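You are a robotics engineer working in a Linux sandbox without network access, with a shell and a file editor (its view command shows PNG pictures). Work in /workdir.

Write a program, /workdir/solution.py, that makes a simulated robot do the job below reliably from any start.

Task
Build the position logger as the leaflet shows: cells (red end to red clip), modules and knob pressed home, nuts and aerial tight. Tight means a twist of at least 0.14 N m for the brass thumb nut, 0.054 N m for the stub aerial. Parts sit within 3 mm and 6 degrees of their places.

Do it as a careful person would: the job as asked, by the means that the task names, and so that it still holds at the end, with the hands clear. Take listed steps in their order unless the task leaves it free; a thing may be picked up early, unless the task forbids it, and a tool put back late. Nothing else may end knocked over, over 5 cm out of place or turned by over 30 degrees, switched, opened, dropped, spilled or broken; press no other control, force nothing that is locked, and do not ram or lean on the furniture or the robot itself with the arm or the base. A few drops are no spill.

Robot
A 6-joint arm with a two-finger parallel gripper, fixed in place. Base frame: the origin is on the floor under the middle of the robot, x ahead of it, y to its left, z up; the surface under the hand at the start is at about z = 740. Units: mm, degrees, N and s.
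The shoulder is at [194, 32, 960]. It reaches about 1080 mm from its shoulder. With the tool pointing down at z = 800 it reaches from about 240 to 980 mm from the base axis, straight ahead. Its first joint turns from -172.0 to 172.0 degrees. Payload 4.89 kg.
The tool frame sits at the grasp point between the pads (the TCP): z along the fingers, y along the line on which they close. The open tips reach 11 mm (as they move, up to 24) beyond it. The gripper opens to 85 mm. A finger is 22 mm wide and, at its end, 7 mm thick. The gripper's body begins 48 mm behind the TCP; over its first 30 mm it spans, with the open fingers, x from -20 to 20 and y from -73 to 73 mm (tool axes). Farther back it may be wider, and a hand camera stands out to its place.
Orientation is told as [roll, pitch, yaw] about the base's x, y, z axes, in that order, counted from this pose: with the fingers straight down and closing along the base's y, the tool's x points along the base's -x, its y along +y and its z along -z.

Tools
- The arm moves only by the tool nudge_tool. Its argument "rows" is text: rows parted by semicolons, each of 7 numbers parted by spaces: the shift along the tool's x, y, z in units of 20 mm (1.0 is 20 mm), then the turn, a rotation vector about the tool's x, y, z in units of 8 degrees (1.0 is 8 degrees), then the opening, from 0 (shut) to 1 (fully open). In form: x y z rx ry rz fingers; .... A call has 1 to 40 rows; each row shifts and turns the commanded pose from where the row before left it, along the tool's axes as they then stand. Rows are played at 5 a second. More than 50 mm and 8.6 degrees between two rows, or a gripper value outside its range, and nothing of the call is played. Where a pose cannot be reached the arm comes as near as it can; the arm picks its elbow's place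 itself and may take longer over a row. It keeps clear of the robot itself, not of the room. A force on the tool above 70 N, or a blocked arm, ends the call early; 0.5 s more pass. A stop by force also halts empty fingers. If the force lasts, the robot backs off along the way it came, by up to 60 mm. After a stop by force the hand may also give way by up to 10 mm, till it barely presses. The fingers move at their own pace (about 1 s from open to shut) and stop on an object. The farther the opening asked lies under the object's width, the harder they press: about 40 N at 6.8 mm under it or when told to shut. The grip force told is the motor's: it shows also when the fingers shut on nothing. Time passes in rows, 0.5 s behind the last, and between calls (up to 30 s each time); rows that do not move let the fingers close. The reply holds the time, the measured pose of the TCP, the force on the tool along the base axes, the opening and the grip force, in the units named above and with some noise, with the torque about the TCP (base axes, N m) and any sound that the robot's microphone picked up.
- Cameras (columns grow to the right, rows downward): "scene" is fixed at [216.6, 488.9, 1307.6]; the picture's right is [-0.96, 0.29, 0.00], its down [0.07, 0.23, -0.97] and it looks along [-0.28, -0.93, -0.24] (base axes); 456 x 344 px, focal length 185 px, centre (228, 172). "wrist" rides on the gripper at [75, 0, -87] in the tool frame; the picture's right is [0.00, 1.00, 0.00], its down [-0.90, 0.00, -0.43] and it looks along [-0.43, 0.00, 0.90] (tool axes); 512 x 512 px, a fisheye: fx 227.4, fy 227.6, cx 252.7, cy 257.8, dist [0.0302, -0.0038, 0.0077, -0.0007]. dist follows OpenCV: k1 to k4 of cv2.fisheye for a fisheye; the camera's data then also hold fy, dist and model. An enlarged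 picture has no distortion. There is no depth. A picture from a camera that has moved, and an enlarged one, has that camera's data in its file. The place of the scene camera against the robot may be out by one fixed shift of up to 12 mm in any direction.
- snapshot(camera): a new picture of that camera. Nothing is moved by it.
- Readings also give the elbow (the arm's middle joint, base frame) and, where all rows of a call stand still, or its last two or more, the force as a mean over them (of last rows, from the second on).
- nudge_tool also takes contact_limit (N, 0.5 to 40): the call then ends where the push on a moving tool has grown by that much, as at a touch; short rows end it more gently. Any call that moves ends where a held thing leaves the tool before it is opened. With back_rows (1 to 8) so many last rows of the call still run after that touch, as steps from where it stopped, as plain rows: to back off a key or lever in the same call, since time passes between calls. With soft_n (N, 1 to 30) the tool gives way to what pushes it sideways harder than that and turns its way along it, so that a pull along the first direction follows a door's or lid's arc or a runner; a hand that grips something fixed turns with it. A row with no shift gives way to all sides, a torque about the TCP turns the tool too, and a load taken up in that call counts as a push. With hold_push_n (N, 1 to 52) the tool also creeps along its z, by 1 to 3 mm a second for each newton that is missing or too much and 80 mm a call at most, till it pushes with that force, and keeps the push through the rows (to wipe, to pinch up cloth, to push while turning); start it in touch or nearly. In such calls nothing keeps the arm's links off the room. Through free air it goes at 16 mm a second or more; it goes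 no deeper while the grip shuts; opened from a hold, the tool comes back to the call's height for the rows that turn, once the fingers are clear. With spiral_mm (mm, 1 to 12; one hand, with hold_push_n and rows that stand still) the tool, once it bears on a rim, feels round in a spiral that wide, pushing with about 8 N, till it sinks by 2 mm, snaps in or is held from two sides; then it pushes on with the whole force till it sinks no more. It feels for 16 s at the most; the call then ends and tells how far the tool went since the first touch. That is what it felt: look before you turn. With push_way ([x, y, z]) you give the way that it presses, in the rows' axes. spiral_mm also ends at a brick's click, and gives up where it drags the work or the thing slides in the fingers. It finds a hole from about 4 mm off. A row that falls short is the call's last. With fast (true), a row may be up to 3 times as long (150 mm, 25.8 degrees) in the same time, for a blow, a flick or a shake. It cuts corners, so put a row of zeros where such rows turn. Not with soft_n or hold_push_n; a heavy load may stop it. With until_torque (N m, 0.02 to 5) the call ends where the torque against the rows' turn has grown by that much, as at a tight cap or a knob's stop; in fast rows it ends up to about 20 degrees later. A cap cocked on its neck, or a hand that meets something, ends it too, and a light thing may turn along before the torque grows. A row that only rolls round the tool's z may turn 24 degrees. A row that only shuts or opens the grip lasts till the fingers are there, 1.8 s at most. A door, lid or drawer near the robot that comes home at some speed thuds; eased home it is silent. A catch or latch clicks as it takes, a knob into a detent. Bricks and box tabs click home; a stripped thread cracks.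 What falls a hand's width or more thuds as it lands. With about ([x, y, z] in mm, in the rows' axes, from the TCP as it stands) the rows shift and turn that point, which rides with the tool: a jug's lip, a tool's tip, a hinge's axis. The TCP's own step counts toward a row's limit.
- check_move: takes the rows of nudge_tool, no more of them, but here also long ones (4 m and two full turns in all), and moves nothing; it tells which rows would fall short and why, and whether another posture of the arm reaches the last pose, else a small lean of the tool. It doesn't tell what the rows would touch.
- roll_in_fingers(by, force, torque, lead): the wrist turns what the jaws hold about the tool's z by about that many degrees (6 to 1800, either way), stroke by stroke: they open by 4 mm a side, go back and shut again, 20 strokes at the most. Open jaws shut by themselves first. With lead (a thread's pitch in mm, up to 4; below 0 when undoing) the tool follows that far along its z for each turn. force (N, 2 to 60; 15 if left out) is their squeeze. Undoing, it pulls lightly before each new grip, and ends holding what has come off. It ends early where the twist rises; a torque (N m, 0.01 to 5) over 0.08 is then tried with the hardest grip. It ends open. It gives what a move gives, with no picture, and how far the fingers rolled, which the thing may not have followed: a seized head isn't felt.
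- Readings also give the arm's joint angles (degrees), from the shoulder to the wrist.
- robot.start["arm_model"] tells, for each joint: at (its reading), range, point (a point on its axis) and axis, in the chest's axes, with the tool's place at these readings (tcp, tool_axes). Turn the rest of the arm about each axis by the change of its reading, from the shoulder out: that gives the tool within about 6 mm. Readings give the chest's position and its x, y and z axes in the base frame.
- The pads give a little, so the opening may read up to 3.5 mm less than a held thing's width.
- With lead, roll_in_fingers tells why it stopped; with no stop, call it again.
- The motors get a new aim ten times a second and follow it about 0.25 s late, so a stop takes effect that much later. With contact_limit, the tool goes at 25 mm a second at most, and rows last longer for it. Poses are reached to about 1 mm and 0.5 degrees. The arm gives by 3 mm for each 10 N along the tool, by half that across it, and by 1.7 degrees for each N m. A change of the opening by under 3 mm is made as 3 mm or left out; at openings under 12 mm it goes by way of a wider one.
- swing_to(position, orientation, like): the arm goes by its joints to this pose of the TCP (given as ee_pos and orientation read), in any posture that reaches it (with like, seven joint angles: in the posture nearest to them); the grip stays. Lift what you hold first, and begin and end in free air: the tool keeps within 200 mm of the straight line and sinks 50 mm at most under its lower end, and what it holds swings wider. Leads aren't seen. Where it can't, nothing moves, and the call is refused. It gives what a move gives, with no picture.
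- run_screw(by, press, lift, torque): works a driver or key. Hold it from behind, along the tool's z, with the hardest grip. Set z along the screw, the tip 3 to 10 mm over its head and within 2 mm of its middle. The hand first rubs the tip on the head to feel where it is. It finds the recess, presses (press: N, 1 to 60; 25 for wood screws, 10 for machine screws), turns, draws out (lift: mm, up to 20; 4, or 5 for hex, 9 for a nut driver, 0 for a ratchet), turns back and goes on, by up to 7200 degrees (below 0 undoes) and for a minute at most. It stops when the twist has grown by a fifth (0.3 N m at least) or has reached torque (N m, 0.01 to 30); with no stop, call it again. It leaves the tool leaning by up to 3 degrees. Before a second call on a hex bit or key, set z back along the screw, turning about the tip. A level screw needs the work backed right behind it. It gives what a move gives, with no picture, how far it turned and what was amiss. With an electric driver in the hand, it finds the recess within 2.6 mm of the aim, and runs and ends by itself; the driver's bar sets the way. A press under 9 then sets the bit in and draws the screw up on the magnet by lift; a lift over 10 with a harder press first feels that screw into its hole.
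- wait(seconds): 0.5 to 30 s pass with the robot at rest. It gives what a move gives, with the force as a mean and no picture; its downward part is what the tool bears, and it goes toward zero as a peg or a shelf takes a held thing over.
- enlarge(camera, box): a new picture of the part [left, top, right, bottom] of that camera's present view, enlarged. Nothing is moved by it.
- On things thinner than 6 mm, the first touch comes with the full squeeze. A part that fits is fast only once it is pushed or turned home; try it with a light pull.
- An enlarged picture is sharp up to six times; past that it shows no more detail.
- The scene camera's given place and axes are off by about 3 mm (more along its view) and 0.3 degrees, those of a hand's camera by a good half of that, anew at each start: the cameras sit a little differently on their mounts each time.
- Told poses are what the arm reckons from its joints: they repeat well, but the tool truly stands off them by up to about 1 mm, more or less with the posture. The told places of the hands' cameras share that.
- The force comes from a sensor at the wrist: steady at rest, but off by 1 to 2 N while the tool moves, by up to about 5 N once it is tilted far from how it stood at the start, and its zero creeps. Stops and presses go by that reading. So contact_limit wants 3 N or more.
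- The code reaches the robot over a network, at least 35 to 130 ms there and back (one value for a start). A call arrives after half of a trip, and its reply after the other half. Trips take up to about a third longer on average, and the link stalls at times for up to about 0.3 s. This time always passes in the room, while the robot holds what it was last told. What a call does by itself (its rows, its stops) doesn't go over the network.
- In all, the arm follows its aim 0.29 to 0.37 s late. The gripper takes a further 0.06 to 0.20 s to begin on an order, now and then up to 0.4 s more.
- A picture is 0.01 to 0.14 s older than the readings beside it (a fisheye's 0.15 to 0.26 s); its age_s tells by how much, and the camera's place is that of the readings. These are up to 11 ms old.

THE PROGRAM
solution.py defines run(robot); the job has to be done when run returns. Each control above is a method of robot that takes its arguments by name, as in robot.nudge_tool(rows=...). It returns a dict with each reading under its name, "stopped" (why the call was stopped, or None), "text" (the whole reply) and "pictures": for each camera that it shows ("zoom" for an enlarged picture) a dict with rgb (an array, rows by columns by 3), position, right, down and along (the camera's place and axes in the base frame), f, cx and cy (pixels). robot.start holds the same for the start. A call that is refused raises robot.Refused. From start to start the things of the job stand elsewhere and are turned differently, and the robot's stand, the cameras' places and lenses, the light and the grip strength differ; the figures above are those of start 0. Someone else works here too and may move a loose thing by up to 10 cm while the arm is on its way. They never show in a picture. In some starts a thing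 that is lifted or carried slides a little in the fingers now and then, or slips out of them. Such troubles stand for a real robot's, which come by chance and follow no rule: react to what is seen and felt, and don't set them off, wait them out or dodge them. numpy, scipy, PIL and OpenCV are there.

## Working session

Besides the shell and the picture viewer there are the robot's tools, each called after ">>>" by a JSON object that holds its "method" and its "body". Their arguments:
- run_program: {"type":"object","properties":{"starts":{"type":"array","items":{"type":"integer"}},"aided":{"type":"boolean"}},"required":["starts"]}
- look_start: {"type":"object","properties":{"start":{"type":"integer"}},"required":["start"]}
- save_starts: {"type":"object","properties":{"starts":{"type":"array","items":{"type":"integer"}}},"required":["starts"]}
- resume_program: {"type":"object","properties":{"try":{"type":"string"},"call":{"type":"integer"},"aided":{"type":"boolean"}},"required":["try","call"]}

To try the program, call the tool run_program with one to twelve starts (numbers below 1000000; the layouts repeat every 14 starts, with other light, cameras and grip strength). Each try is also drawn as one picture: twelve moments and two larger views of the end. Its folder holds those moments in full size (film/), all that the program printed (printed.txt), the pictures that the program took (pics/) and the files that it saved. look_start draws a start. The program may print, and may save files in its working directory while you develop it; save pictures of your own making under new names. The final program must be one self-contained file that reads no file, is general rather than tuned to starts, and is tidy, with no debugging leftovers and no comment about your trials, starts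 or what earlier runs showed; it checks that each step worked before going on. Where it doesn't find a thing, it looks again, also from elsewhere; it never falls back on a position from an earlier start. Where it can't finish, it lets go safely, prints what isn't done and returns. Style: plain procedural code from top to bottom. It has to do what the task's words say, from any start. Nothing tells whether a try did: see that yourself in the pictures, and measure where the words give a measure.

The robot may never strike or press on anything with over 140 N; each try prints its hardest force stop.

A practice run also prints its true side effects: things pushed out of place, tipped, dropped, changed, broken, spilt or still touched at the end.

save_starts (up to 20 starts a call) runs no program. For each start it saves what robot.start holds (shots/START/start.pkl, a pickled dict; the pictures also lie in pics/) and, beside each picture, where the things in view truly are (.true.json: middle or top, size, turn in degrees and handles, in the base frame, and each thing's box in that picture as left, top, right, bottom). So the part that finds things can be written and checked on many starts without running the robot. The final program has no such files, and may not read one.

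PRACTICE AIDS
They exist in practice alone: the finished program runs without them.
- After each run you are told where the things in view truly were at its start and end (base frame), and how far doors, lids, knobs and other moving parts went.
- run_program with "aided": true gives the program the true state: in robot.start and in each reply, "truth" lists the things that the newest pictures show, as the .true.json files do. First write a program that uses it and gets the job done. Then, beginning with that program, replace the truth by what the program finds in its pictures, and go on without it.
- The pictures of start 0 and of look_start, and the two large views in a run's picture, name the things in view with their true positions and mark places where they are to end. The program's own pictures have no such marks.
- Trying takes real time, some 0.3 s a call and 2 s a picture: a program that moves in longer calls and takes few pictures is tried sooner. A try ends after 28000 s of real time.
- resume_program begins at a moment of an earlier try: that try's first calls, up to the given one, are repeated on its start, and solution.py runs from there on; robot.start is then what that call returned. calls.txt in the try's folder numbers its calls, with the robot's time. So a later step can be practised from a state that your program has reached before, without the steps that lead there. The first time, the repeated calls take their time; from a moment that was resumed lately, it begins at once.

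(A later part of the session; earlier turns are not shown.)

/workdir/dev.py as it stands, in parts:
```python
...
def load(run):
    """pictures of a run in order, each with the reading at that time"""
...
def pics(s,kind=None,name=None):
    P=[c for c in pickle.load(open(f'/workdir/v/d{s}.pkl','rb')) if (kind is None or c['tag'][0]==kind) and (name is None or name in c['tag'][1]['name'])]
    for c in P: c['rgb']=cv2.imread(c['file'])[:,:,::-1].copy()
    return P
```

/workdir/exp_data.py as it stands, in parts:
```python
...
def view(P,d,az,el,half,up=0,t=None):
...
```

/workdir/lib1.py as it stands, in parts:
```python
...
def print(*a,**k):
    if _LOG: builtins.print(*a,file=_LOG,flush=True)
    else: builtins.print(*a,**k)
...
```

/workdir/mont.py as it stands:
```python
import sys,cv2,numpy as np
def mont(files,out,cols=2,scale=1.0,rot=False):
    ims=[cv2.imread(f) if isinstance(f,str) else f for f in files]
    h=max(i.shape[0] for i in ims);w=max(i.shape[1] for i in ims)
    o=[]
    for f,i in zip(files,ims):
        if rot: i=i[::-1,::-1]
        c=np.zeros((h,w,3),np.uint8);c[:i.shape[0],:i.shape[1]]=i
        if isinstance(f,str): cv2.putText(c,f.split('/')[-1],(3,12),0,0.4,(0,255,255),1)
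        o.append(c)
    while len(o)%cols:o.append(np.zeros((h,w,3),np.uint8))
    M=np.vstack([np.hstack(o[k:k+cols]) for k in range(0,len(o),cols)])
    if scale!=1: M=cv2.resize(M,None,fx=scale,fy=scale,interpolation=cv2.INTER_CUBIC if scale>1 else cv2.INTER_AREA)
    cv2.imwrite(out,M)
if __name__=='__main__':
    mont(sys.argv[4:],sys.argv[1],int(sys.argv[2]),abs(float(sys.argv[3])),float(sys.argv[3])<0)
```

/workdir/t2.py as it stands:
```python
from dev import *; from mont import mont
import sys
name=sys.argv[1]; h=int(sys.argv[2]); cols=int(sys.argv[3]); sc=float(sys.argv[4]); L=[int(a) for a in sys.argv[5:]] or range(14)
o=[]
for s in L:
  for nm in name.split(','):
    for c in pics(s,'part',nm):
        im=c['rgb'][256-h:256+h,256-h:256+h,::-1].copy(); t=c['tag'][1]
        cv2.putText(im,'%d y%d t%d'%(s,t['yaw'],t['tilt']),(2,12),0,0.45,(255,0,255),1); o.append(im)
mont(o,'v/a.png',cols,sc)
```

```bash
mkdir -p /workdir/src; cd /workdir; cat > src/a_geometry.py <<'E'
import types

import cv2
import numpy as np
from scipy import ndimage
from scipy.optimize import least_squares
from scipy.spatial.transform import Rotation

S = types.SimpleNamespace()
X, Y, Z = np.eye(3)

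# ---------------------------------------------------------------- the kit
# Board frame: u along the labels, v towards the cell holders, z as in the base frame.
TABLE, TRAY, BOARD = 740.0, 750.0, 759.5
PADS = {  # middle u, v, module width, depth, colour
    "radio": (61.4, 2.0, 26, 22, "yellow"),
    "receiver": (24.0, 2.0, 26, 26, "white"),
    "compass": (-10.4, 2.0, 20, 22, "purple"),
    "controller": (-59.0, 2.0, 46, 22, "teal"),
    "encoder": (45.3, -46.5, 24, 26, "black"),
    "screen": (-8.4, -46.5, 35, 33, "blue"),
    "charger": (-58.9, -46.5, 22, 24, "red"),
}


# ---------------------------------------------------------------- geometry
def rot(axis, degrees):
    return Rotation.from_rotvec(np.multiply.outer(np.radians(degrees), axis)).as_matrix()


def unit(v):
    return v / (np.linalg.norm(v, axis=-1, keepdims=True) + 1e-12)


def angle(a, b):
    return np.degrees(np.arccos(np.clip(np.sum(a * b, -1), -1, 1)))


def heading(v):
    return np.degrees(np.arctan2(v[..., 1], v[..., 0]))


def tool_axes(rpy):
    return Rotation.from_euler("xyz", rpy, degrees=True).as_matrix() @ np.diag([-1.0, 1, -1])


def world(u, v, z):
    """Board frame to base frame."""
    return np.stack(np.broadcast_arrays(u, v, z), -1) @ S.board_axes.T + S.board_origin


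def on_board(points):
    """Base frame to board frame."""
    return (points - S.board_origin) @ S.board_axes


def set_board(x, y, lift, yaw):
    S.board = np.array([x, y, lift, yaw])
    S.board_origin, S.board_axes = S.board[:3], rot(Z, yaw)


E
cat > src/c_camera.py <<'E'
# ---------------------------------------------------------------- pictures
def calibrated(picture, mount=None):
    """The picture with its camera's place and axes put right by the mount error."""
    mount = S.mount if mount is None else mount
    told = np.array([picture["right"], picture["down"], picture["along"]])
    axes = Rotation.from_rotvec(mount[3:], degrees=True).as_matrix() @ told
    return dict(picture, axes=axes, eye=picture["position"] - S.camera_shift + mount[:3] @ told)


def project(view, points):
    local = (points - view["eye"]) @ view["axes"].T
    flat, depth = local[..., :2], local[..., 2:]
    if "dist" in view:
        radius = np.linalg.norm(flat, axis=-1, keepdims=True) + 1e-9
        theta = np.arctan2(radius, depth)
        flat = flat / radius * theta * np.polyval([*view["dist"][::-1], 1], theta**2)
    else:
        flat = flat / np.maximum(depth, 1)
    return flat * view["f"] + [view["cx"], view["cy"]]


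def sample(image, pixels):
    flat = np.ascontiguousarray(pixels, np.float32).reshape(-1, pixels.shape[-2], 2)
    values = cv2.remap(image, flat, None, cv2.INTER_LINEAR)
    return values.reshape(pixels.shape[:-1] + image.shape[2:])


def inside(pixels, margin=2):
    return ((pixels > margin) & (pixels < 511 - margin)).all(-1)


def chroma(rgb):
    logs = np.log(rgb.astype(np.float32) + 20)
    return np.stack([logs[..., 0] - logs[..., 1], logs[..., 2] - logs[..., 1]], -1)


# ---------------------------------------------------------------- finding the board
def board_template(step, yaw):
    """Chroma of the board from above, with a mask, on a grid along the base's axes."""
    paint = dict(green=(5, 105, 55), yellow=(200, 155, 15), white=(200, 200, 195), purple=(105, 30, 140),
                 teal=(5, 130, 120), black=(20, 20, 20), blue=(10, 70, 165), red=(185, 30, 20))
    x = np.arange(-135, 135.1, step)
    u, v, _ = np.moveaxis(np.stack(np.broadcast_arrays(x, x[:, None], 0), -1) @ rot(Z, yaw), -1, 0)
    image = np.full(u.shape + (3,), 150, np.float32)
    image[(abs(u) < 105) & (abs(v) < 70)] = paint["green"]
    image[(abs(abs(u) - 42) < 34) & (abs(v - 47) < 7)] = paint["black"]
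    for pu, pv, width, depth, colour in PADS.values():
        image[(abs(u - pu) < width / 2 + 1.5) & (abs(v - pv) < depth / 2 + 1.5)] = paint[colour]
        image[(abs(u - pu) < width / 3) & (abs(v - pv) < 5)] = paint["black"]
    return chroma(image)


def match_board(view, middle, span, step, yaws):
    """Best match of the board within span of middle: score, x, y, yaw."""
    offsets = np.arange(-span - 135, span + 135.1, step)
    grid = np.stack(np.broadcast_arrays(middle[0] + offsets, middle[1] + offsets[:, None], BOARD), -1)
    image = chroma(sample(view["rgb"], project(view, grid)))
    image[..., 0] = np.where(image[..., 1] - image[..., 0] < 1.1, image[..., 0], image[..., 0] / 2)
    found = []
    for yaw in yaws:
        scores = cv2.matchTemplate(image, board_template(step, yaw), cv2.TM_CCOEFF_NORMED)
        _, score, _, (column, row) = cv2.minMaxLoc(np.nan_to_num(scores, posinf=0))
        found.append((score, middle[0] - span + column * step, middle[1] - span + row * step, yaw))
    return max(found)


def pad_outlines():
    """Points on the white frames round the sockets and the directions across the frames."""
    points, across = [], []
    for name, (u, v, width, depth, _) in PADS.items():
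        half = np.array([width + 2.5, depth + 2.5, 0]) / 2
        for normal in (X, Y, -X, -Y) if name != "receiver" else ():
            for s in np.linspace(-0.8, 0.8, 7):
                points.append([u, v, BOARD] + (normal + s * np.cross(Z, normal)) * half)
                across.append(normal)
    return np.array(points), np.array(across)


def fit_board(pictures, with_mount):
    """Fits the board's place, and the camera's mount with it, to the white frames.

    Returns the share of the frames' points that agree with the fit."""
    points, across = pad_outlines()
    guess = np.r_[S.board, S.mount]
    free = np.arange(10) if with_mount else np.array([0, 1, 3])
    spread = np.array([1e3, 1e3, 5, 1e3, 3, 3, 3, 0.5, 0.5, 0.5])

    def pixels(values, picture, local):
        return project(calibrated(picture, values[4:]), local @ rot(Z, values[3]).T + values[:3])

    for span in (4.0, 2.0, 1.0):
        steps = np.linspace(-span, span, 41)
        seen = []
        for picture in pictures:
            white = cv2.GaussianBlur(picture["rgb"].min(-1).astype(np.float32), (0, 0), 0.7)
            lines = pixels(guess, picture, points[:, None] + steps[:, None] * across[:, None])
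            profile = sample(white, lines)
            peak = np.clip(profile.argmax(1), 1, 39)
            rows = np.arange(len(points))
            good = inside(lines).all(1) & (profile[rows, peak] > profile.min(1) + 12) & (abs(peak - 20) < 19)
            along = pixels(guess, picture, points + np.cross(Z, across)) - lines[:, 20]
            seen.append((picture, good, lines[rows, peak][good], unit(along[good, ::-1] * [1, -1])))

        def misfit(x):
            values = guess.copy()
            values[free] = x
            errors = [((pixels(values, p, points[good]) - at) * normal).sum(1) for p, good, at, normal in seen]
            return np.concatenate(errors + [((values - np.r_[guess[:2], 0, guess[3], np.zeros(6)]) / spread)[free]])

        result = least_squares(misfit, guess[free], loss="cauchy", f_scale=span / 2)
        guess[free] = result.x
    share = (abs(result.fun) < 0.8).sum() / len(points) / len(pictures)
    if share > 0.3:
        set_board(*guess[:4])
        S.mount = guess[4:]
    S.debug = result.fun, seen
    return share


E
cat > vis.py <<'E'
import glob
for f in sorted(glob.glob('/workdir/src/[a-e]_*.py')): exec(compile(open(f).read(),f,'exec'))
from dev import pics,load
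from mont import mont
import pickle,time
np.set_printoptions(precision=2,suppress=True,linewidth=200)
def setup(s):
    S.mount,b,S.camera_shift=pickle.load(open('/workdir/v/cal.pkl','rb'))[s]; set_board(*b)
E
cat > t4.py <<'E'
from vis import *
cal={}
for s in range(14):
    st=pickle.load(open(f'shots/{s}/start.pkl','rb'))
    P=pickle.load(open(f'v/d{s}.pkl','rb'))
    S.camera_shift=np.mean([c['position']-c['ee']-tool_axes(c['ori'])@[75.1,0,-87.33] for c in P[:7]],0); S.mount=np.zeros(6)
    t0=time.time()
    a=match_board(calibrated(st['pictures']['wrist']),(60,0),1100,6,range(0,360,15))
    t1=time.time()
    B=pics(s,'board')
    b=match_board(calibrated(pics(s,'top')[0]),a[1:3],90,3,range(0,360,6))
    c=match_board(calibrated(B[0]),b[1:3],15,1.5,np.arange(-6,6.1,1.5)+b[3])
    set_board(c[1],c[2],0,c[3])
    sh=fit_board(B,True)
    r=S.debug[0]
    print(s,np.array(a),np.array(b),np.array(c),'%.2f'%sh,S.board,S.mount,'%.2f'%np.median(abs(r)),'%.1f %.1f'%(t1-t0,time.time()-t1))
    cal[s]=(S.mount,S.board,S.camera_shift)
pickle.dump(cal,open('v/cal.pkl','wb'))
E
python3 t4.py
```

```text
0 [   0.71  544.   -512.    270.  ] [   0.72  547.   -512.    270.  ] [   0.81  548.5  -509.    270.  ] 0.80 [ 550.14 -510.79    0.31  269.47] [-0.11  0.82 -2.75  0.07  0.23 -0.42] 0.31 0.3 0.4
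1 [   0.71  496.   -464.    270.  ] [   0.74  499.   -461.    270.  ] [   0.83  499.   -461.    270.  ] 0.78 [ 499.98 -460.22    0.19  270.2 ] [ 0.34 -0.16 -0.94  0.13  0.04  0.16] 0.36 0.3 0.4
2 [   0.75  496.   -410.    270.  ] [   0.74  499.   -413.    270.  ] [   0.81  499.   -410.    270.  ] 0.83 [ 500.34 -409.83    0.51  270.17] [-0.96 -0.24 -2.27  0.17 -0.3   0.03] 0.30 0.3 0.4
3 [   0.55  550.   -308.    270.  ] [   0.73  550.   -311.    270.  ] [   0.82  551.5  -309.5   270.  ] 0.75 [ 550.38 -310.27    0.28  270.07] [-1.05 -1.81 -1.44 -0.02  0.05  0.07] 0.37 0.3 0.4
4 [   0.59  550.   -464.    270.  ] [   0.71  547.   -461.    270.  ] [   0.8  550.  -461.   270. ] 0.79 [ 549.8  -460.25   -0.19  270.66] [-0.47 -1.68 -3.88  0.27 -0.15  0.56] 0.35 0.3 0.4
5 [   0.66  652.   -362.    270.  ] [   0.7  646.  -359.   270. ] [   0.81  649.   -359.    270.  ] 0.71 [ 650.67 -359.79    0.05  269.79] [-0.45  2.31  0.22 -0.07  0.2   0.03] 0.38 0.3 0.4
6 [   0.72  556.   -410.    270.  ] [   0.76  550.   -410.    270.  ] [   0.82  551.5  -408.5   270.  ] 0.84 [ 549.61 -410.06    1.84  269.83] [-1.42 -1.05 -2.79 -0.11  0.03  0.08] 0.35 0.3 0.4
7 [   0.33  538.   -512.    270.  ] [   0.73  547.   -509.    270.  ] [   0.79  548.5  -509.    270.  ] 0.80 [ 550.28 -510.02   -0.21  270.9 ] [-1.21 -0.36 -4.94  0.22 -0.06  0.84] 0.38 0.3 0.4
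8 [   0.73  550.   -410.    270.  ] [   0.66  547.   -410.    270.  ] [   0.8  548.5 -410.   270. ] 0.73 [ 550.1  -409.63   -0.19  269.98] [ 0.21  0.14 -0.85  0.18 -0.01  0.07] 0.32 0.3 0.4
9 [   0.63  646.   -410.    270.  ] [   0.7  646.  -413.   270. ] [   0.81  649.   -410.    270.  ] 0.75 [ 650.65 -410.28    0.66  269.28] [ 1.2  -0.3  -2.8   0.27  0.11 -0.63] 0.41 0.3 0.4
10 [   0.72  652.   -410.    270.  ] [   0.74  649.   -410.    270.  ] [   0.79  652.   -410.    270.  ] 0.84 [ 649.8  -410.3    -0.5   269.96] [ 0.38 -2.42 -5.21  0.07  0.13  0.04] 0.33 0.3 0.4
11 [   0.71  550.   -506.    270.  ] [   0.69  547.   -509.    270.  ] [   0.8  550.  -509.   270. ] 0.76 [ 550.54 -509.38   -0.47  269.84] [ 0.14  0.1  -3.74 -0.06  0.13 -0.12] 0.41 0.3 0.4
12 [  0.76 322.   736.   315.  ] [  0.74 322.   733.   312.  ] [  0.84 323.5  736.   315.  ] 0.80 [324.71 735.89  -0.22 315.18] [-0.5  -0.94 -3.    0.32 -0.    0.1 ] 0.40 0.3 0.4
13 [   0.62  550.   -362.    270.  ] [   0.7  547.  -359.   270. ] [   0.81  550.   -359.    270.  ] 0.77 [ 550.44 -359.95    0.05  269.96] [-0.09 -0.25 -3.39 -0.01  0.13 -0.21] 0.36 0.3 0.4
```

```bash
cd /workdir; cat > t5.py <<'E'
from vis import *
from scipy.sparse import lil_matrix
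points,across=pad_outlines()
edge=np.arange(len(points))//7
obs=[]
for s in range(14):
    setup(s); B=pics(s,'board'); fit_board(B,True); obs.append((np.r_[S.board,S.mount],S.camera_shift,S.debug[1]))
NP=12
def res(x,model):
    off=x[:24]; out=[]
    pts=points+across*off[edge][:,None]
    for s,(g,sh,seen) in enumerate(obs):
        v=x[24+NP*s:24+NP*s+NP]; S.camera_shift=sh
        for p,good,at,n in seen:
            c=calibrated(p,v[4:10]); c['f']=c['f']*(1+v[10]/100*model)
            out.append(((project(c,pts[good]@rot(Z,v[3]).T+v[:3])-at)*n).sum(1))
        nom=np.array([round(g[0]/50)*50,round((g[1]+10)/50)*50-10,0,270]) if s!=12 else np.array([324.9,735.5,0,315])
        out.append((v[:4]-nom)/[.5,.5,1,1]); out.append(v[4:]/[3,3,3,.5,.5,.5,1,1])
    return np.concatenate(out)
for model in (0,1):
    x=np.r_[np.zeros(24),np.concatenate([np.r_[o[0],0,0] for o in obs])]
    for it in range(4):
        r=res(x,model); w=1/np.sqrt(1+(r/0.6)**2)
        J=np.stack([(res(x+1e-4*e,model)-r)/1e-4 for e in np.eye(len(x))],1)
        x-=np.linalg.lstsq(J*w[:,None],r*w,rcond=None)[0]
    print('median',np.median(abs(res(x,model))))
    o=x[:24].reshape(6,4)
    for (n,p),e in zip([k for k in PADS.items() if k[0]!='receiver'],o): print(n,np.array([p[0]+(e[0]-e[2])/2,p[1]+(e[1]-e[3])/2,2.5+e[0]+e[2],2.5+e[1]+e[3]]))
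    print(x[24:].reshape(14,NP)[:,:11])
E
time python3 t5.py
```

```text
median 0.21198826072614468
radio [60.9   2.01  2.59  2.66]
compass [-10.27   1.97   2.63   2.84]
controller [-58.39   1.99   2.73   2.77]
encoder [ 44.85 -46.14   2.76   2.83]
screen [ -8.26 -46.12   2.8    2.8 ]
charger [-58.35 -46.13   2.72   2.76]
[[ 549.93 -510.73    0.26  269.57   -0.54    0.83   -0.86    0.06    0.15   -0.35    0.  ]
 [ 499.8  -460.16    0.09  270.26   -0.05    0.44    0.84   -0.01   -0.03    0.17    0.  ]
 [ 500.16 -409.82    0.35  270.16   -0.88    0.13   -0.53    0.08   -0.28    0.02   -0.  ]
 [ 550.15 -310.26    0.32  269.93   -0.99   -1.85    0.28   -0.01    0.05   -0.07    0.  ]
 [ 549.6  -460.25   -0.06  270.45   -0.33   -1.62   -2.17    0.27   -0.12    0.34   -0.  ]
 [ 650.44 -359.72    0.01  269.94   -0.72    2.4     1.92   -0.09    0.14    0.15    0.  ]
 [ 549.44 -410.01    1.79  269.92   -1.8    -0.62   -1.12   -0.2    -0.05    0.14    0.  ]
 [ 550.09 -510.     -0.18  270.72   -0.95   -0.19   -3.21    0.18   -0.01    0.68   -0.  ]
 [ 549.81 -409.57   -0.13  270.07   -0.05    0.3     0.9     0.14   -0.06    0.12   -0.  ]
 [ 650.42 -410.22    0.68  269.36    1.11   -0.23   -1.      0.25    0.1    -0.6    -0.  ]
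 [ 649.63 -410.3    -0.37  269.89    0.09   -2.29   -3.58    0.05    0.08   -0.03    0.  ]
 [ 550.29 -509.38   -0.45  269.76   -0.04   -0.1    -1.91   -0.03    0.1    -0.26   -0.  ]
 [ 324.59  735.77   -0.42  315.1    -0.41   -1.     -1.14    0.33    0.02   -0.02   -0.  ]
 [ 550.19 -359.93   -0.02  269.95   -0.36   -0.32   -1.45   -0.01    0.07   -0.24    0.  ]]
median 0.2113683808879181
radio [60.99  2.03  2.64  2.7 ]
compass [-10.29   2.     2.67   2.88]
controller [-58.48   2.02   2.81   2.81]
encoder [ 44.92 -46.18   2.8    2.88]
screen [ -8.28 -46.17   2.86   2.85]
charger [-58.44 -46.17   2.76   2.8 ]
[[ 549.93 -510.73    0.27  269.58   -0.55    0.88   -0.59    0.04    0.15   -0.35   -0.26]
 [ 499.79 -460.16    0.08  270.26   -0.06    0.45    0.5    -0.01   -0.03    0.17   -0.03]
 [ 500.16 -409.82    0.35  270.16   -0.88    0.17   -0.53    0.07   -0.28    0.02   -0.16]
 [ 550.15 -310.26    0.33  269.93   -1.     -1.82    0.37   -0.02    0.05   -0.07   -0.19]
 [ 549.59 -460.25   -0.04  270.45   -0.34   -1.56   -1.95    0.26   -0.12    0.35   -0.24]
 [ 650.44 -359.72    0.05  269.94   -0.72    2.54    3.11   -0.12    0.14    0.15   -0.62]
 [ 549.43 -410.01    1.81  269.92   -1.79   -0.54   -0.55   -0.22   -0.05    0.14   -0.38]
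 [ 550.09 -510.     -0.16  270.72   -0.95   -0.11   -2.41    0.16   -0.01    0.68   -0.46]
 [ 549.81 -409.57   -0.14  270.07   -0.06    0.23   -0.22    0.16   -0.07    0.12    0.27]
 [ 650.42 -410.22    0.67  269.36    1.12   -0.3    -2.21    0.27    0.1    -0.6     0.31]
 [ 649.63 -410.3    -0.38  269.89    0.09   -2.29   -3.98    0.05    0.07   -0.03   -0.  ]
 [ 550.29 -509.38   -0.46  269.76   -0.04   -0.11   -2.43   -0.02    0.1    -0.26    0.04]
 [ 324.58  735.77   -0.37  315.11   -0.42   -0.81    0.34    0.29    0.02   -0.01   -0.73]
 [ 550.19 -359.92   -0.05  269.96   -0.39   -0.41   -3.13    0.01    0.07   -0.23    0.49]]
real	0m6.864s
user	0m7.857s
sys	0m0.128s
```

```bash
cd /workdir; python3 - <<'E'
import re
s=open('src/a_geometry.py').read()
for a,b in (('61.4, 2.0','61.0, 2.0'),('24.0, 2.0','23.8, 2.0'),('-10.4, 2.0','-10.3, 2.0'),('-59.0, 2.0','-58.5, 2.0'),('45.3, -46.5','45.0, -46.2'),('-8.4, -46.5','-8.3, -46.2'),('-58.9, -46.5','-58.5, -46.2')): s=s.replace(a,b)
open('src/a_geometry.py','w').write(s)
s=open('src/c_camera.py').read()
s=s.replace('width + 2.5, depth + 2.5','width + 2.8, depth + 2.8')
open('src/c_camera.py','w').write(s)
E
cat > t4.py <<'E'
from vis import *
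cal={}
for s in range(14):
    setup(s)
    B=pics(s,'board'); V=pics(s,'survey')
    sh=fit_board(B+[V[i] for i in (6,7,8,11,12)],True)
    r=S.debug[0]
    print(s,'%.2f'%sh,S.board,S.mount,'%.2f'%np.median(abs(r)),[ (len(a[2])) for a in S.debug[1]])
    cal[s]=(S.mount,S.board,S.camera_shift)
pickle.dump(cal,open('v/cal.pkl','wb'))
E
python3 t4.py
cat > t6.py <<'E'
from vis import *
def ortho(c,z,U,V):
    px=project(c,world(U[None,:],V[:,None],z)); im=sample(c['rgb'],px).astype(np.float32)
    m=inside(px)
    if c['tag'][0] in('survey','board'): m&=~((px[...,1]>345)&(abs(px[...,0]-256)>150))
    return im,m
import sys
U=np.arange(-340,420,.5);V=np.arange(200,-270,-.5)
o=[]
for s in range(14):
    setup(s); acc=0;w=0
    for p in pics(s,'survey'):
        c=calibrated(p); im,m=ortho(c,750,U,V)
        e=on_board(c['eye']); k=m*np.exp(-((U[None,:]-e[0])**2+(V[:,None]-e[1])**2)/2/40**2+40).clip(1e-30,None)
        acc=acc+im*k[...,None]; w=w+k
    o.append((acc/(w[...,None]+1e-38)).astype(np.uint8))
med=np.median(o,0).astype(np.uint8)[:,:,::-1].copy()
for u in range(-300,420,50): cv2.putText(med,str(u),(int((u+340)*2),12),0,.45,(0,0,255)); cv2.line(med,(int((u+340)*2),14),(int((u+340)*2),30),(0,0,255))
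for v in range(-250,200,50): cv2.putText(med,str(v),(0,int((200-v)*2)),0,.45,(0,0,255)); cv2.line(med,(0,int((200-v)*2)),(50,int((200-v)*2)),(0,0,255))
cv2.imwrite('v/a.png',med)
mont([i[:,:,::-1] for i in o],'v/b.png',4,0.32)
E
python3 t6.py
```

```text
0 0.71 [ 549.97 -510.66    0.19  269.96] [-1.8  -0.14 -0.83  0.25 -0.12 -0.01] 0.28 [149, 146, 139, 137, 147, 8, 134, 119, 131, 137]
1 0.70 [ 499.83 -460.21    0.13  270.04] [ 0.68 -0.14  1.02  0.12  0.13 -0.04] 0.28 [152, 145, 138, 142, 148, 15, 127, 124, 133, 139]
2 0.73 [ 500.19 -409.9     0.36  269.97] [-0.43  0.27 -0.64  0.04 -0.19 -0.15] 0.24 [154, 141, 139, 145, 148, 14, 126, 117, 128, 153]
3 0.67 [ 550.14 -310.3     0.43  270.07] [-2.12 -2.39  0.35  0.11 -0.2  -0.01] 0.29 [146, 141, 143, 146, 149, 11, 133, 121, 126, 129]
4 0.69 [ 549.64 -460.39   -0.05  270.  ] [-0.09 -2.09 -2.21  0.36 -0.07 -0.12] 0.27 [146, 141, 142, 137, 142, 12, 132, 119, 131, 136]
5 0.63 [ 650.41 -359.79    0.15  269.96] [-0.82  3.01  1.58 -0.21  0.11  0.17] 0.32 [140, 134, 135, 140, 147, 8, 121, 117, 126, 135]
6 0.72 [ 549.44 -410.06    1.92  269.94] [-1.75 -0.83 -1.15 -0.15 -0.05  0.17] 0.28 [152, 142, 143, 145, 153, 9, 137, 129, 140, 138]
7 0.72 [ 550.12 -510.24   -0.14  270.  ] [-0.04 -0.93 -3.19  0.33  0.18 -0.07] 0.28 [147, 140, 146, 138, 145, 14, 130, 124, 131, 147]
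8 0.68 [ 549.8  -409.66   -0.04  269.98] [-0.03  0.35  0.69  0.14 -0.07  0.02] 0.26 [140, 135, 133, 135, 138, 8, 124, 112, 120, 129]
9 0.70 [ 650.43 -410.05    0.78  270.01] [ 0.42 -0.33 -1.07  0.28 -0.05  0.03] 0.28 [143, 136, 135, 137, 142, 13, 128, 118, 133, 141]
10 0.72 [ 649.64 -410.31   -0.25  270.01] [-0.2  -2.5  -3.59  0.11  0.01  0.08] 0.27 [150, 148, 144, 148, 144, 14, 139, 127, 140, 153]
11 0.69 [ 550.24 -509.32   -0.24  269.98] [-0.23 -0.91 -2.14  0.17  0.05 -0.06] 0.25 [142, 136, 133, 141, 142, 12, 127, 115, 122, 143]
12 0.70 [324.61 735.74  -0.47 315.05] [-0.19 -1.14 -1.06  0.36  0.06 -0.07] 0.25 [149, 139, 139, 143, 151, 14, 130, 120, 129, 151]
13 0.71 [ 550.18 -359.94    0.08  270.05] [-0.24 -0.58 -1.5   0.05  0.09 -0.16] 0.27 [148, 135, 140, 134, 142, 10, 134, 121, 125, 147]
```

View /workdir/v/a.png

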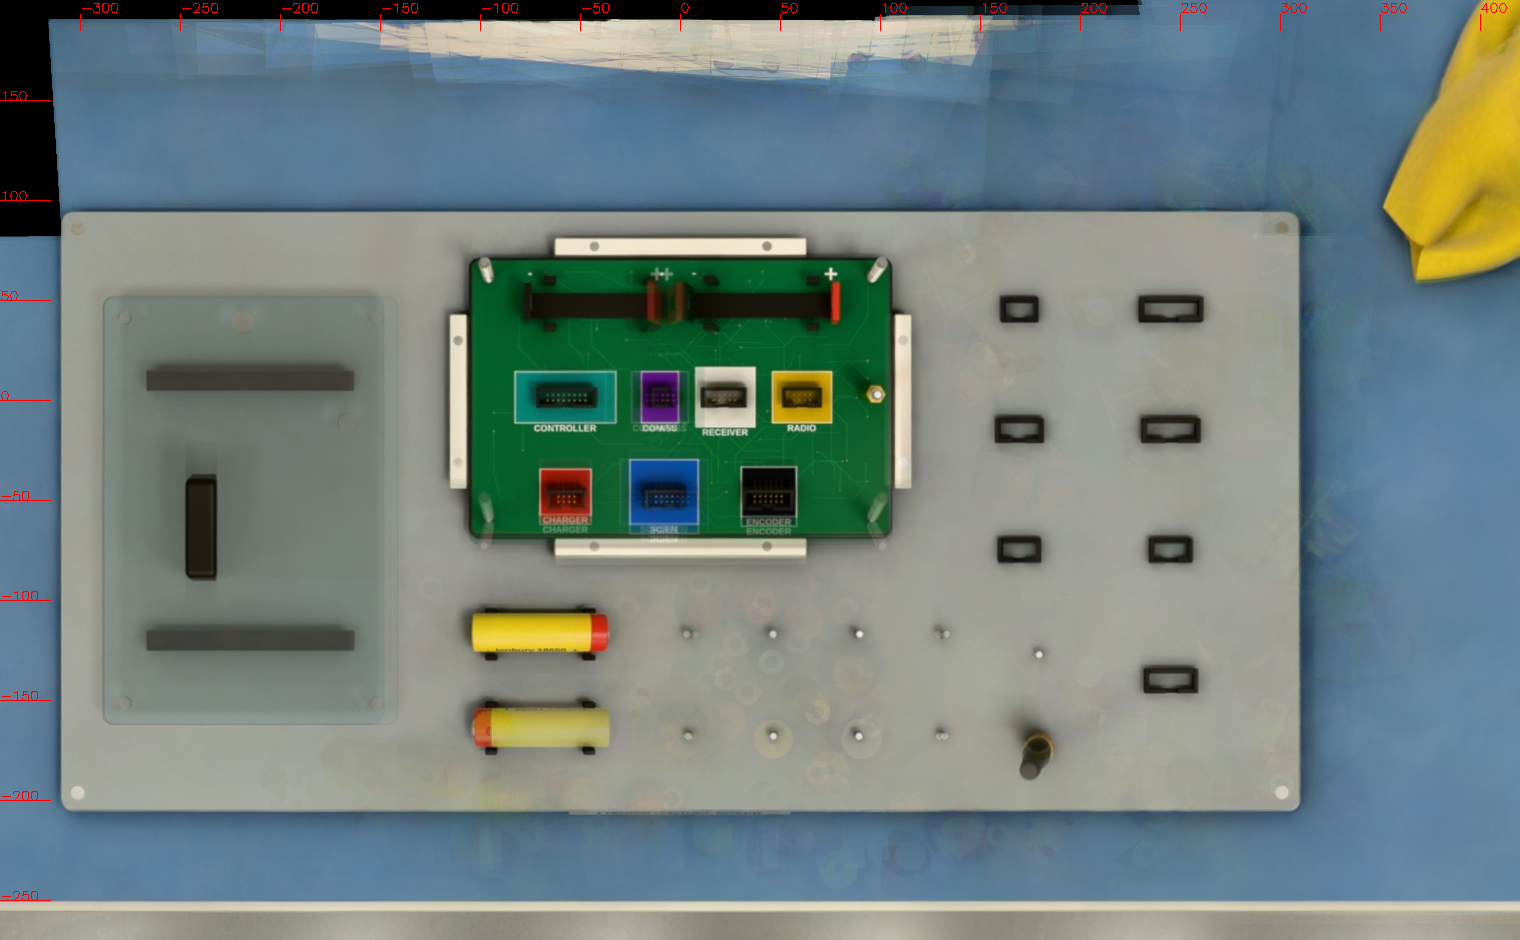

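View /workdir/v/b.png

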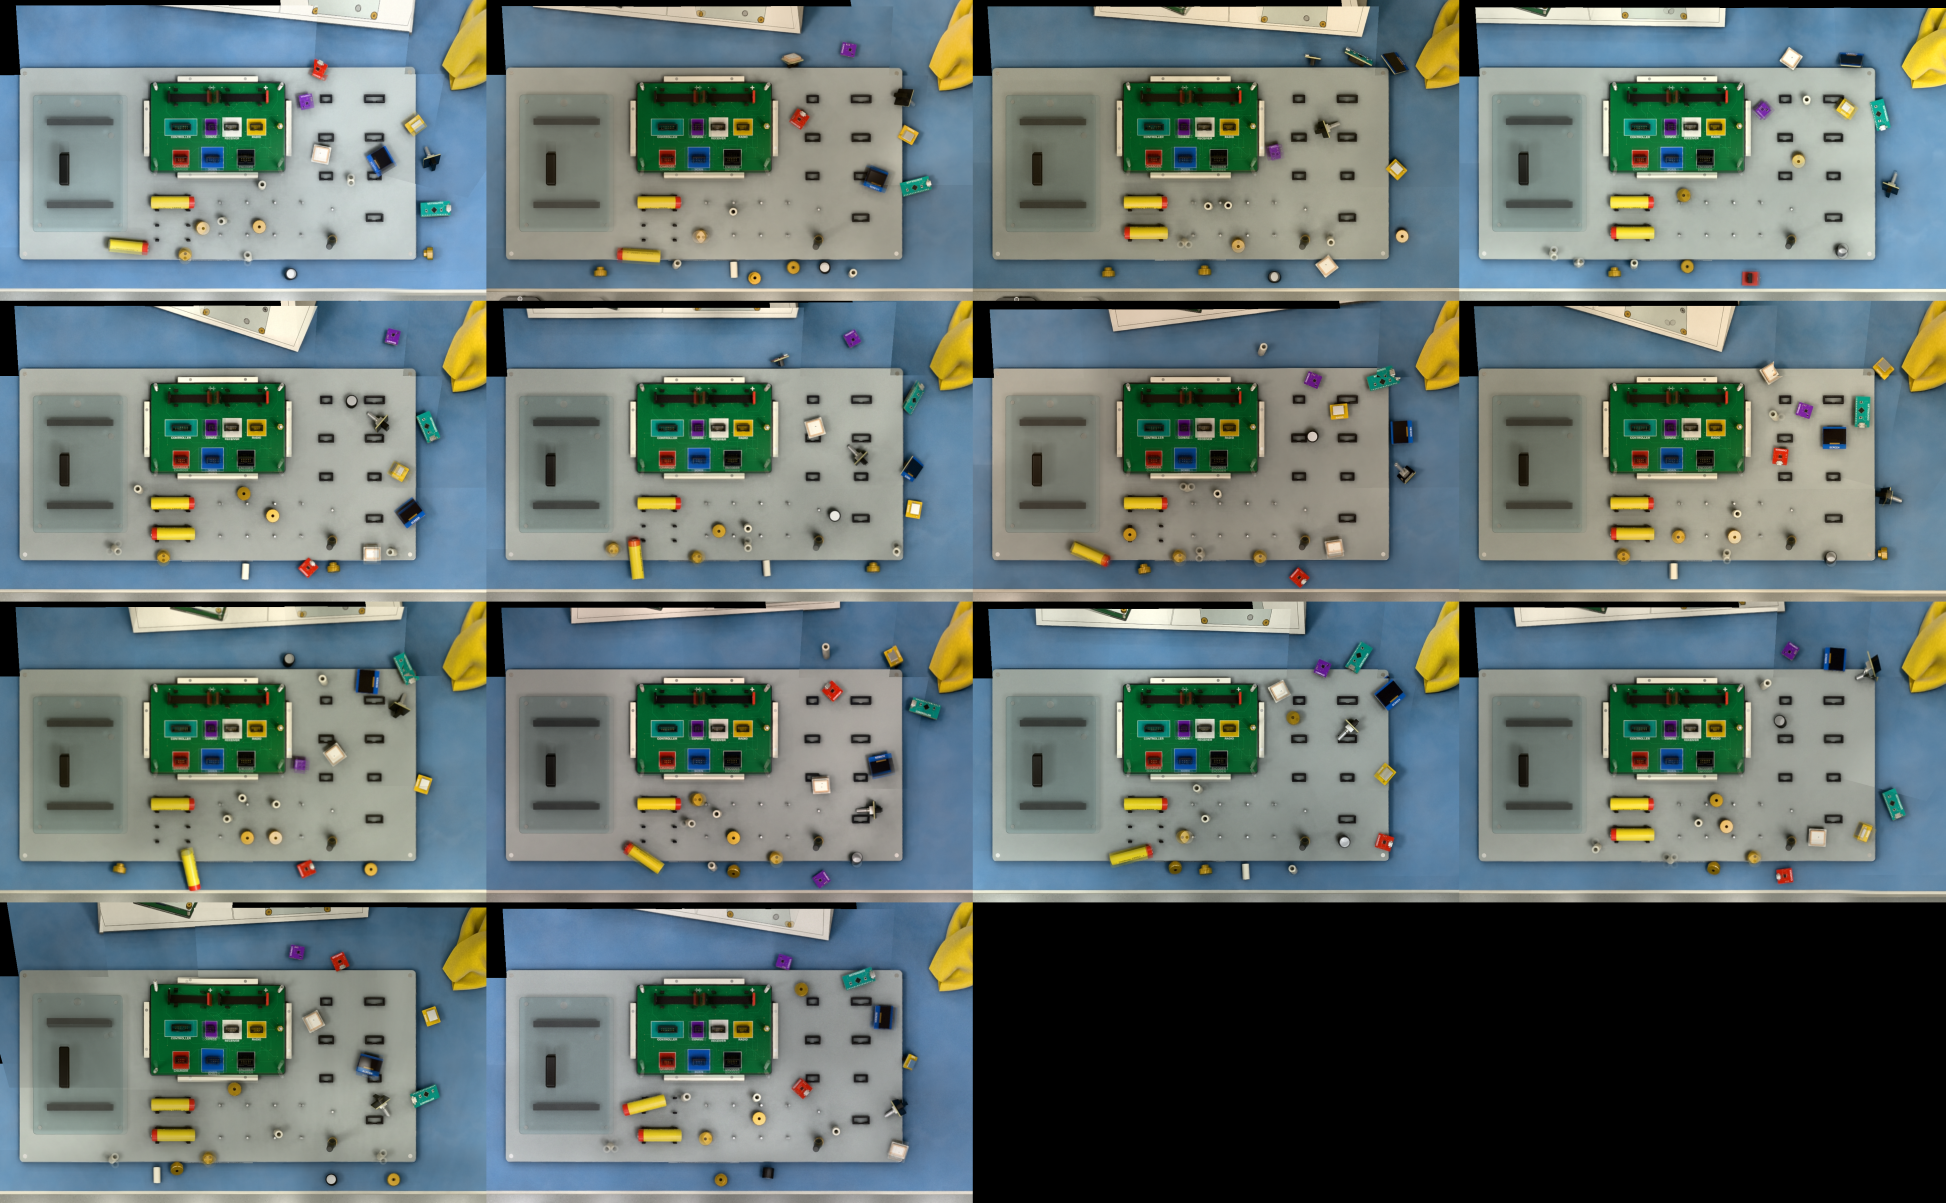

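```bash
cd /workdir
cat > t7.py <<'E'
from vis import *
o=[]
for name,s in (('controller',7),('screen',7),('charger',7),('radio',4),('receiver',9),('compass',7)):
    setup(s); P=pics(s,'part',name); t=P[0]['tag'][1]; R=rot(Z,t['yaw']); c0=np.array(t['centre']); c0[2]=t['foot_top_z'][0]+11
    g=np.arange(-25,25,1/12); G=np.stack(np.broadcast_arrays(g,-g[:,None],0),-1)
    c=calibrated(P[1]); im=sample(c['rgb'],project(c,G@R.T+c0))[:,:,::-1].copy()
    for k in range(-25,26,5):
        p=int((k+25)*12); cv2.line(im,(p,0),(p,600),(255,255,255) if k==0 else (160,160,160),1) if k%10==0 else None; cv2.line(im,(0,p),(600,p),(255,255,255) if k==0 else (160,160,160),1) if k%10==0 else None
    o.append(im)
mont(o,'v/a.png',3)
E
python3 t7.py; python3 t2.py knob,aerial 230 6 0.5 5 7 9 13; cp v/a.png v/b.png; python3 t7.py
```

```text
(no output)
```

View /workdir/v/a.png

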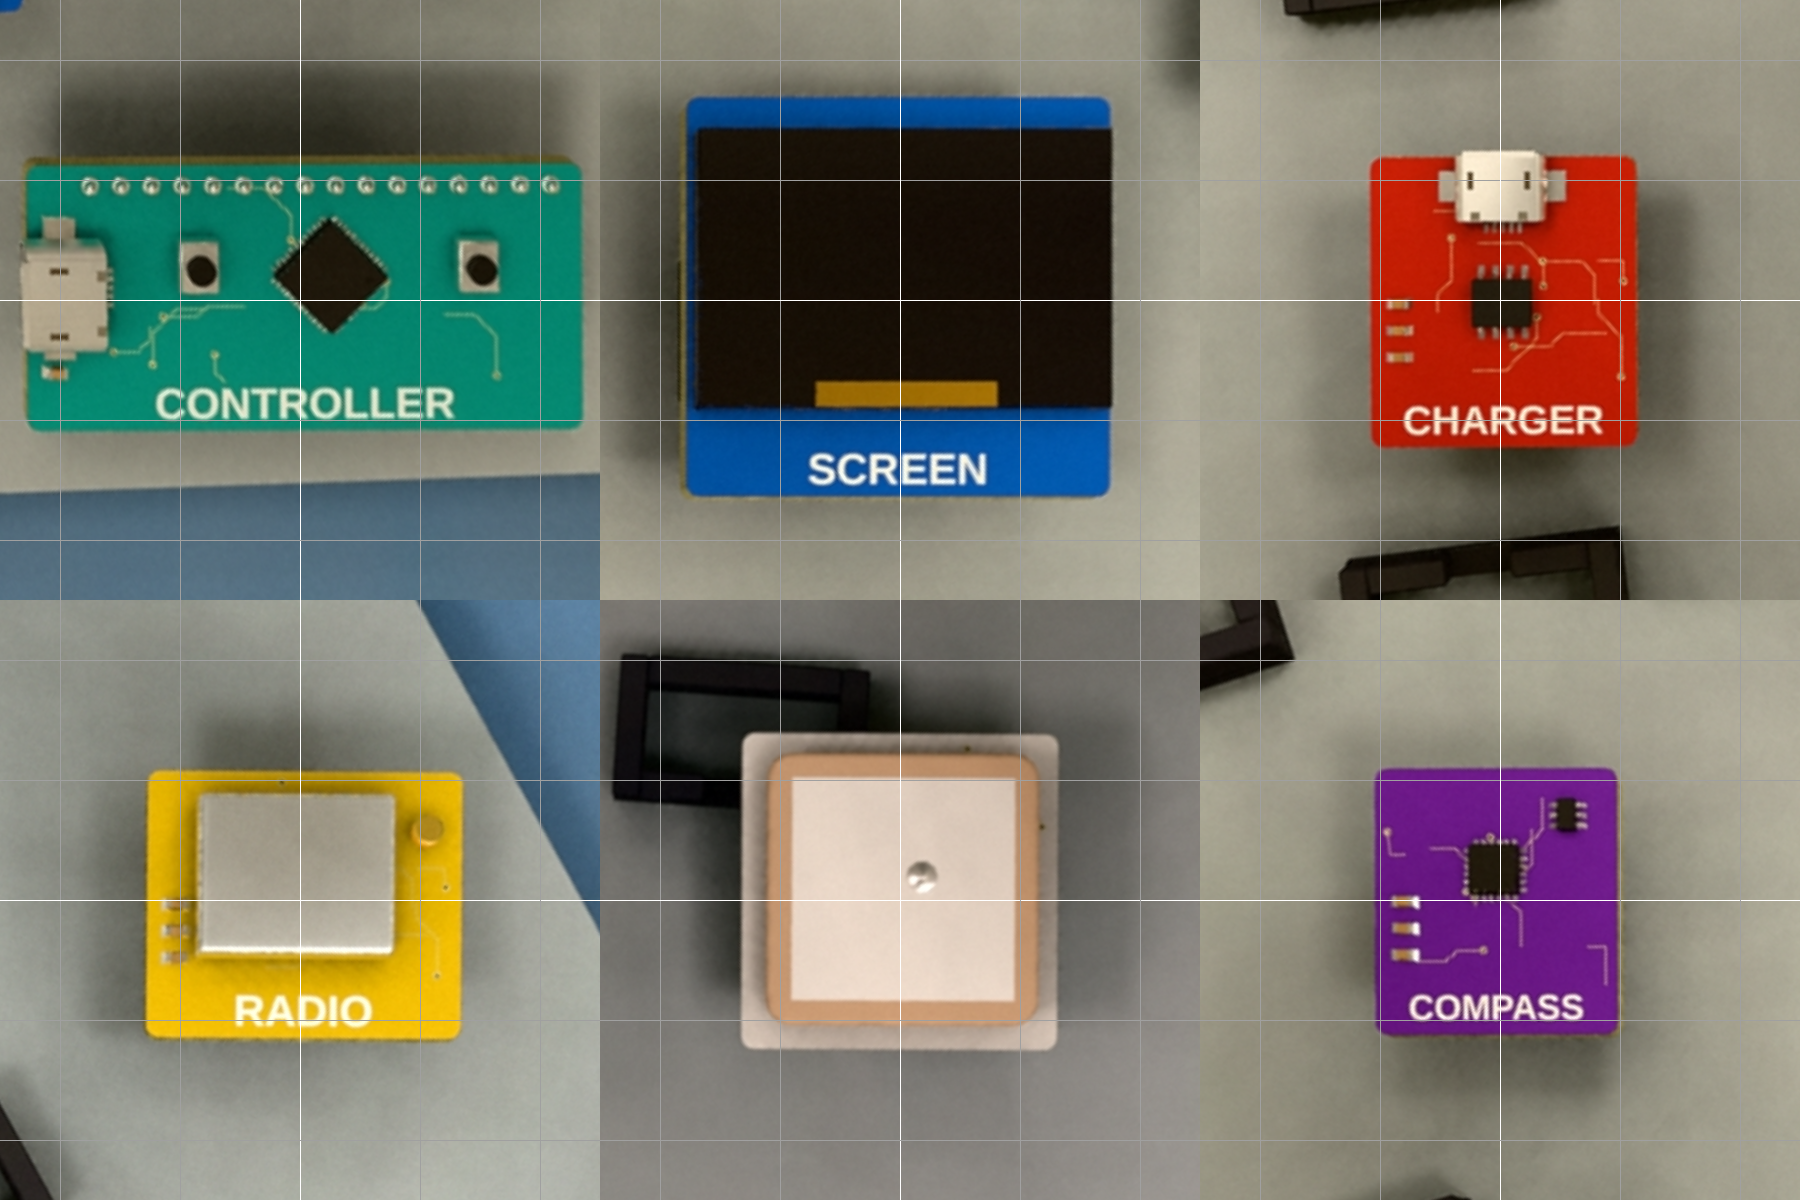

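View /workdir/v/b.png

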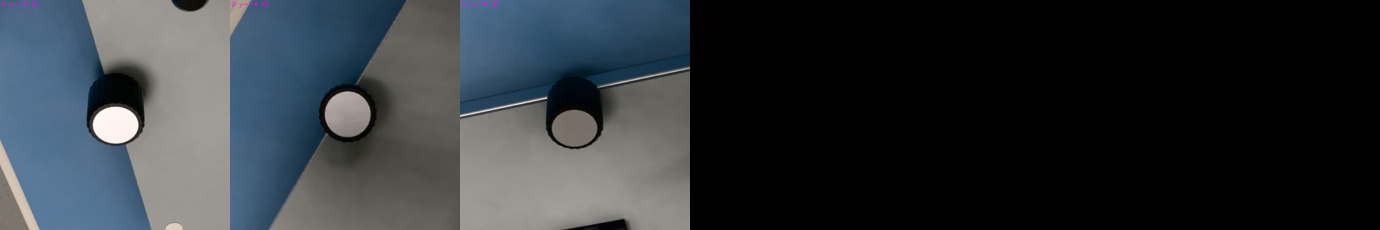

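```bash
cd /workdir; cat > t8.py <<'E'
from vis import *
for s in range(14):
    setup(s); T=[];B=[]
    for p in pics(s):
        if p['kind']!='zoom' or p['tag'][0]=='top': continue
        c=calibrated(p); u,v=np.meshgrid(np.arange(-330,350,4.),np.arange(-245,130,4.))
        px=project(c,world(u,v,748)); im=sample(c['rgb'],px); ok=inside(px)
        tray=ok&(abs(u)<300)&(abs(v+55)<140)&((u>125)|(v<-90)&(u>-140)); tab=ok&((abs(u)>320)|(abs(v+55)>160))
        ch=chroma(im)
        for m,L in((tray,T),(tab,B)):
            if m.sum()>120: L.append(np.r_[np.median(ch[m],0),np.median(im[m].max(-1)),tab.sum()/ok.sum()])
    T=np.array(T);B=np.array(B)
    print(s,'tray',T.mean(0)[:3],T.std(0)[:3],'%.2f'%np.polyfit(T[:,3],T[:,1],1)[0],'table',B.mean(0)[:3],B.std(0)[:3],B.mean(0)[:2]-T.mean(0)[:2])
E
python3 t8.py
```

```text
0 tray [ -0.04  -0.01 181.03] [ 0.    0.   15.14] -0.00 table [ -0.28   0.21 186.29] [ 0.01  0.01 13.55] [-0.24  0.22]
1 tray [  0.02  -0.09 148.72] [ 0.    0.   10.54] 0.00 table [ -0.22   0.14 135.38] [ 0.02  0.01 14.66] [-0.25  0.23]
2 tray [  0.01  -0.12 138.81] [ 0.    0.01 10.97] 0.02 table [ -0.25   0.12 122.24] [ 0.02  0.   15.66] [-0.26  0.24]
3 tray [ -0.04  -0.06 171.01] [ 0.    0.01 17.26] -0.00 table [ -0.3    0.18 161.45] [ 0.03  0.01 20.9 ] [-0.26  0.23]
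4 tray [ -0.01  -0.06 157.69] [ 0.    0.01 14.14] 0.01 table [ -0.28   0.18 158.45] [ 0.02  0.01 13.37] [-0.27  0.24]
5 tray [ -0.01  -0.06 149.55] [ 0.    0.   22.06] -0.01 table [ -0.28   0.17 145.72] [ 0.02  0.01 13.96] [-0.26  0.23]
6 tray [  0.04  -0.09 132.46] [ 0.    0.01 13.08] -0.00 table [ -0.23   0.15 121.4 ] [ 0.02  0.01 15.7 ] [-0.26  0.24]
7 tray [  0.02  -0.11 149.76] [ 0.    0.01 12.15] -0.00 table [ -0.23   0.12 136.62] [ 0.02  0.01 11.56] [-0.25  0.24]
8 tray [ -0.02  -0.1  146.14] [ 0.    0.01 15.02] 0.00 table [ -0.28   0.15 138.53] [ 0.02  0.01 14.64] [-0.26  0.24]
9 tray [  0.02  -0.04 135.32] [ 0.    0.01 17.23] -0.00 table [ -0.28   0.21 130.3 ] [ 0.03  0.01 14.11] [-0.3   0.25]
10 tray [ -0.05  -0.04 139.87] [ 0.    0.01 15.41] 0.01 table [ -0.32   0.2  134.75] [ 0.02  0.01 19.01] [-0.28  0.24]
11 tray [ -0.02  -0.06 146.27] [ 0.    0.01 14.69] 0.02 table [ -0.28   0.18 140.45] [ 0.02  0.01 13.87] [-0.27  0.24]
12 tray [ -0.02  -0.07 143.49] [ 0.    0.01 12.86] 0.00 table [ -0.29   0.17 135.99] [ 0.02  0.01 17.  ] [-0.27  0.24]
13 tray [ -0.02  -0.01 142.75] [ 0.    0.01 13.54] 0.01 table [ -0.27   0.22 157.26] [ 0.02  0.   17.14] [-0.26  0.24]
```

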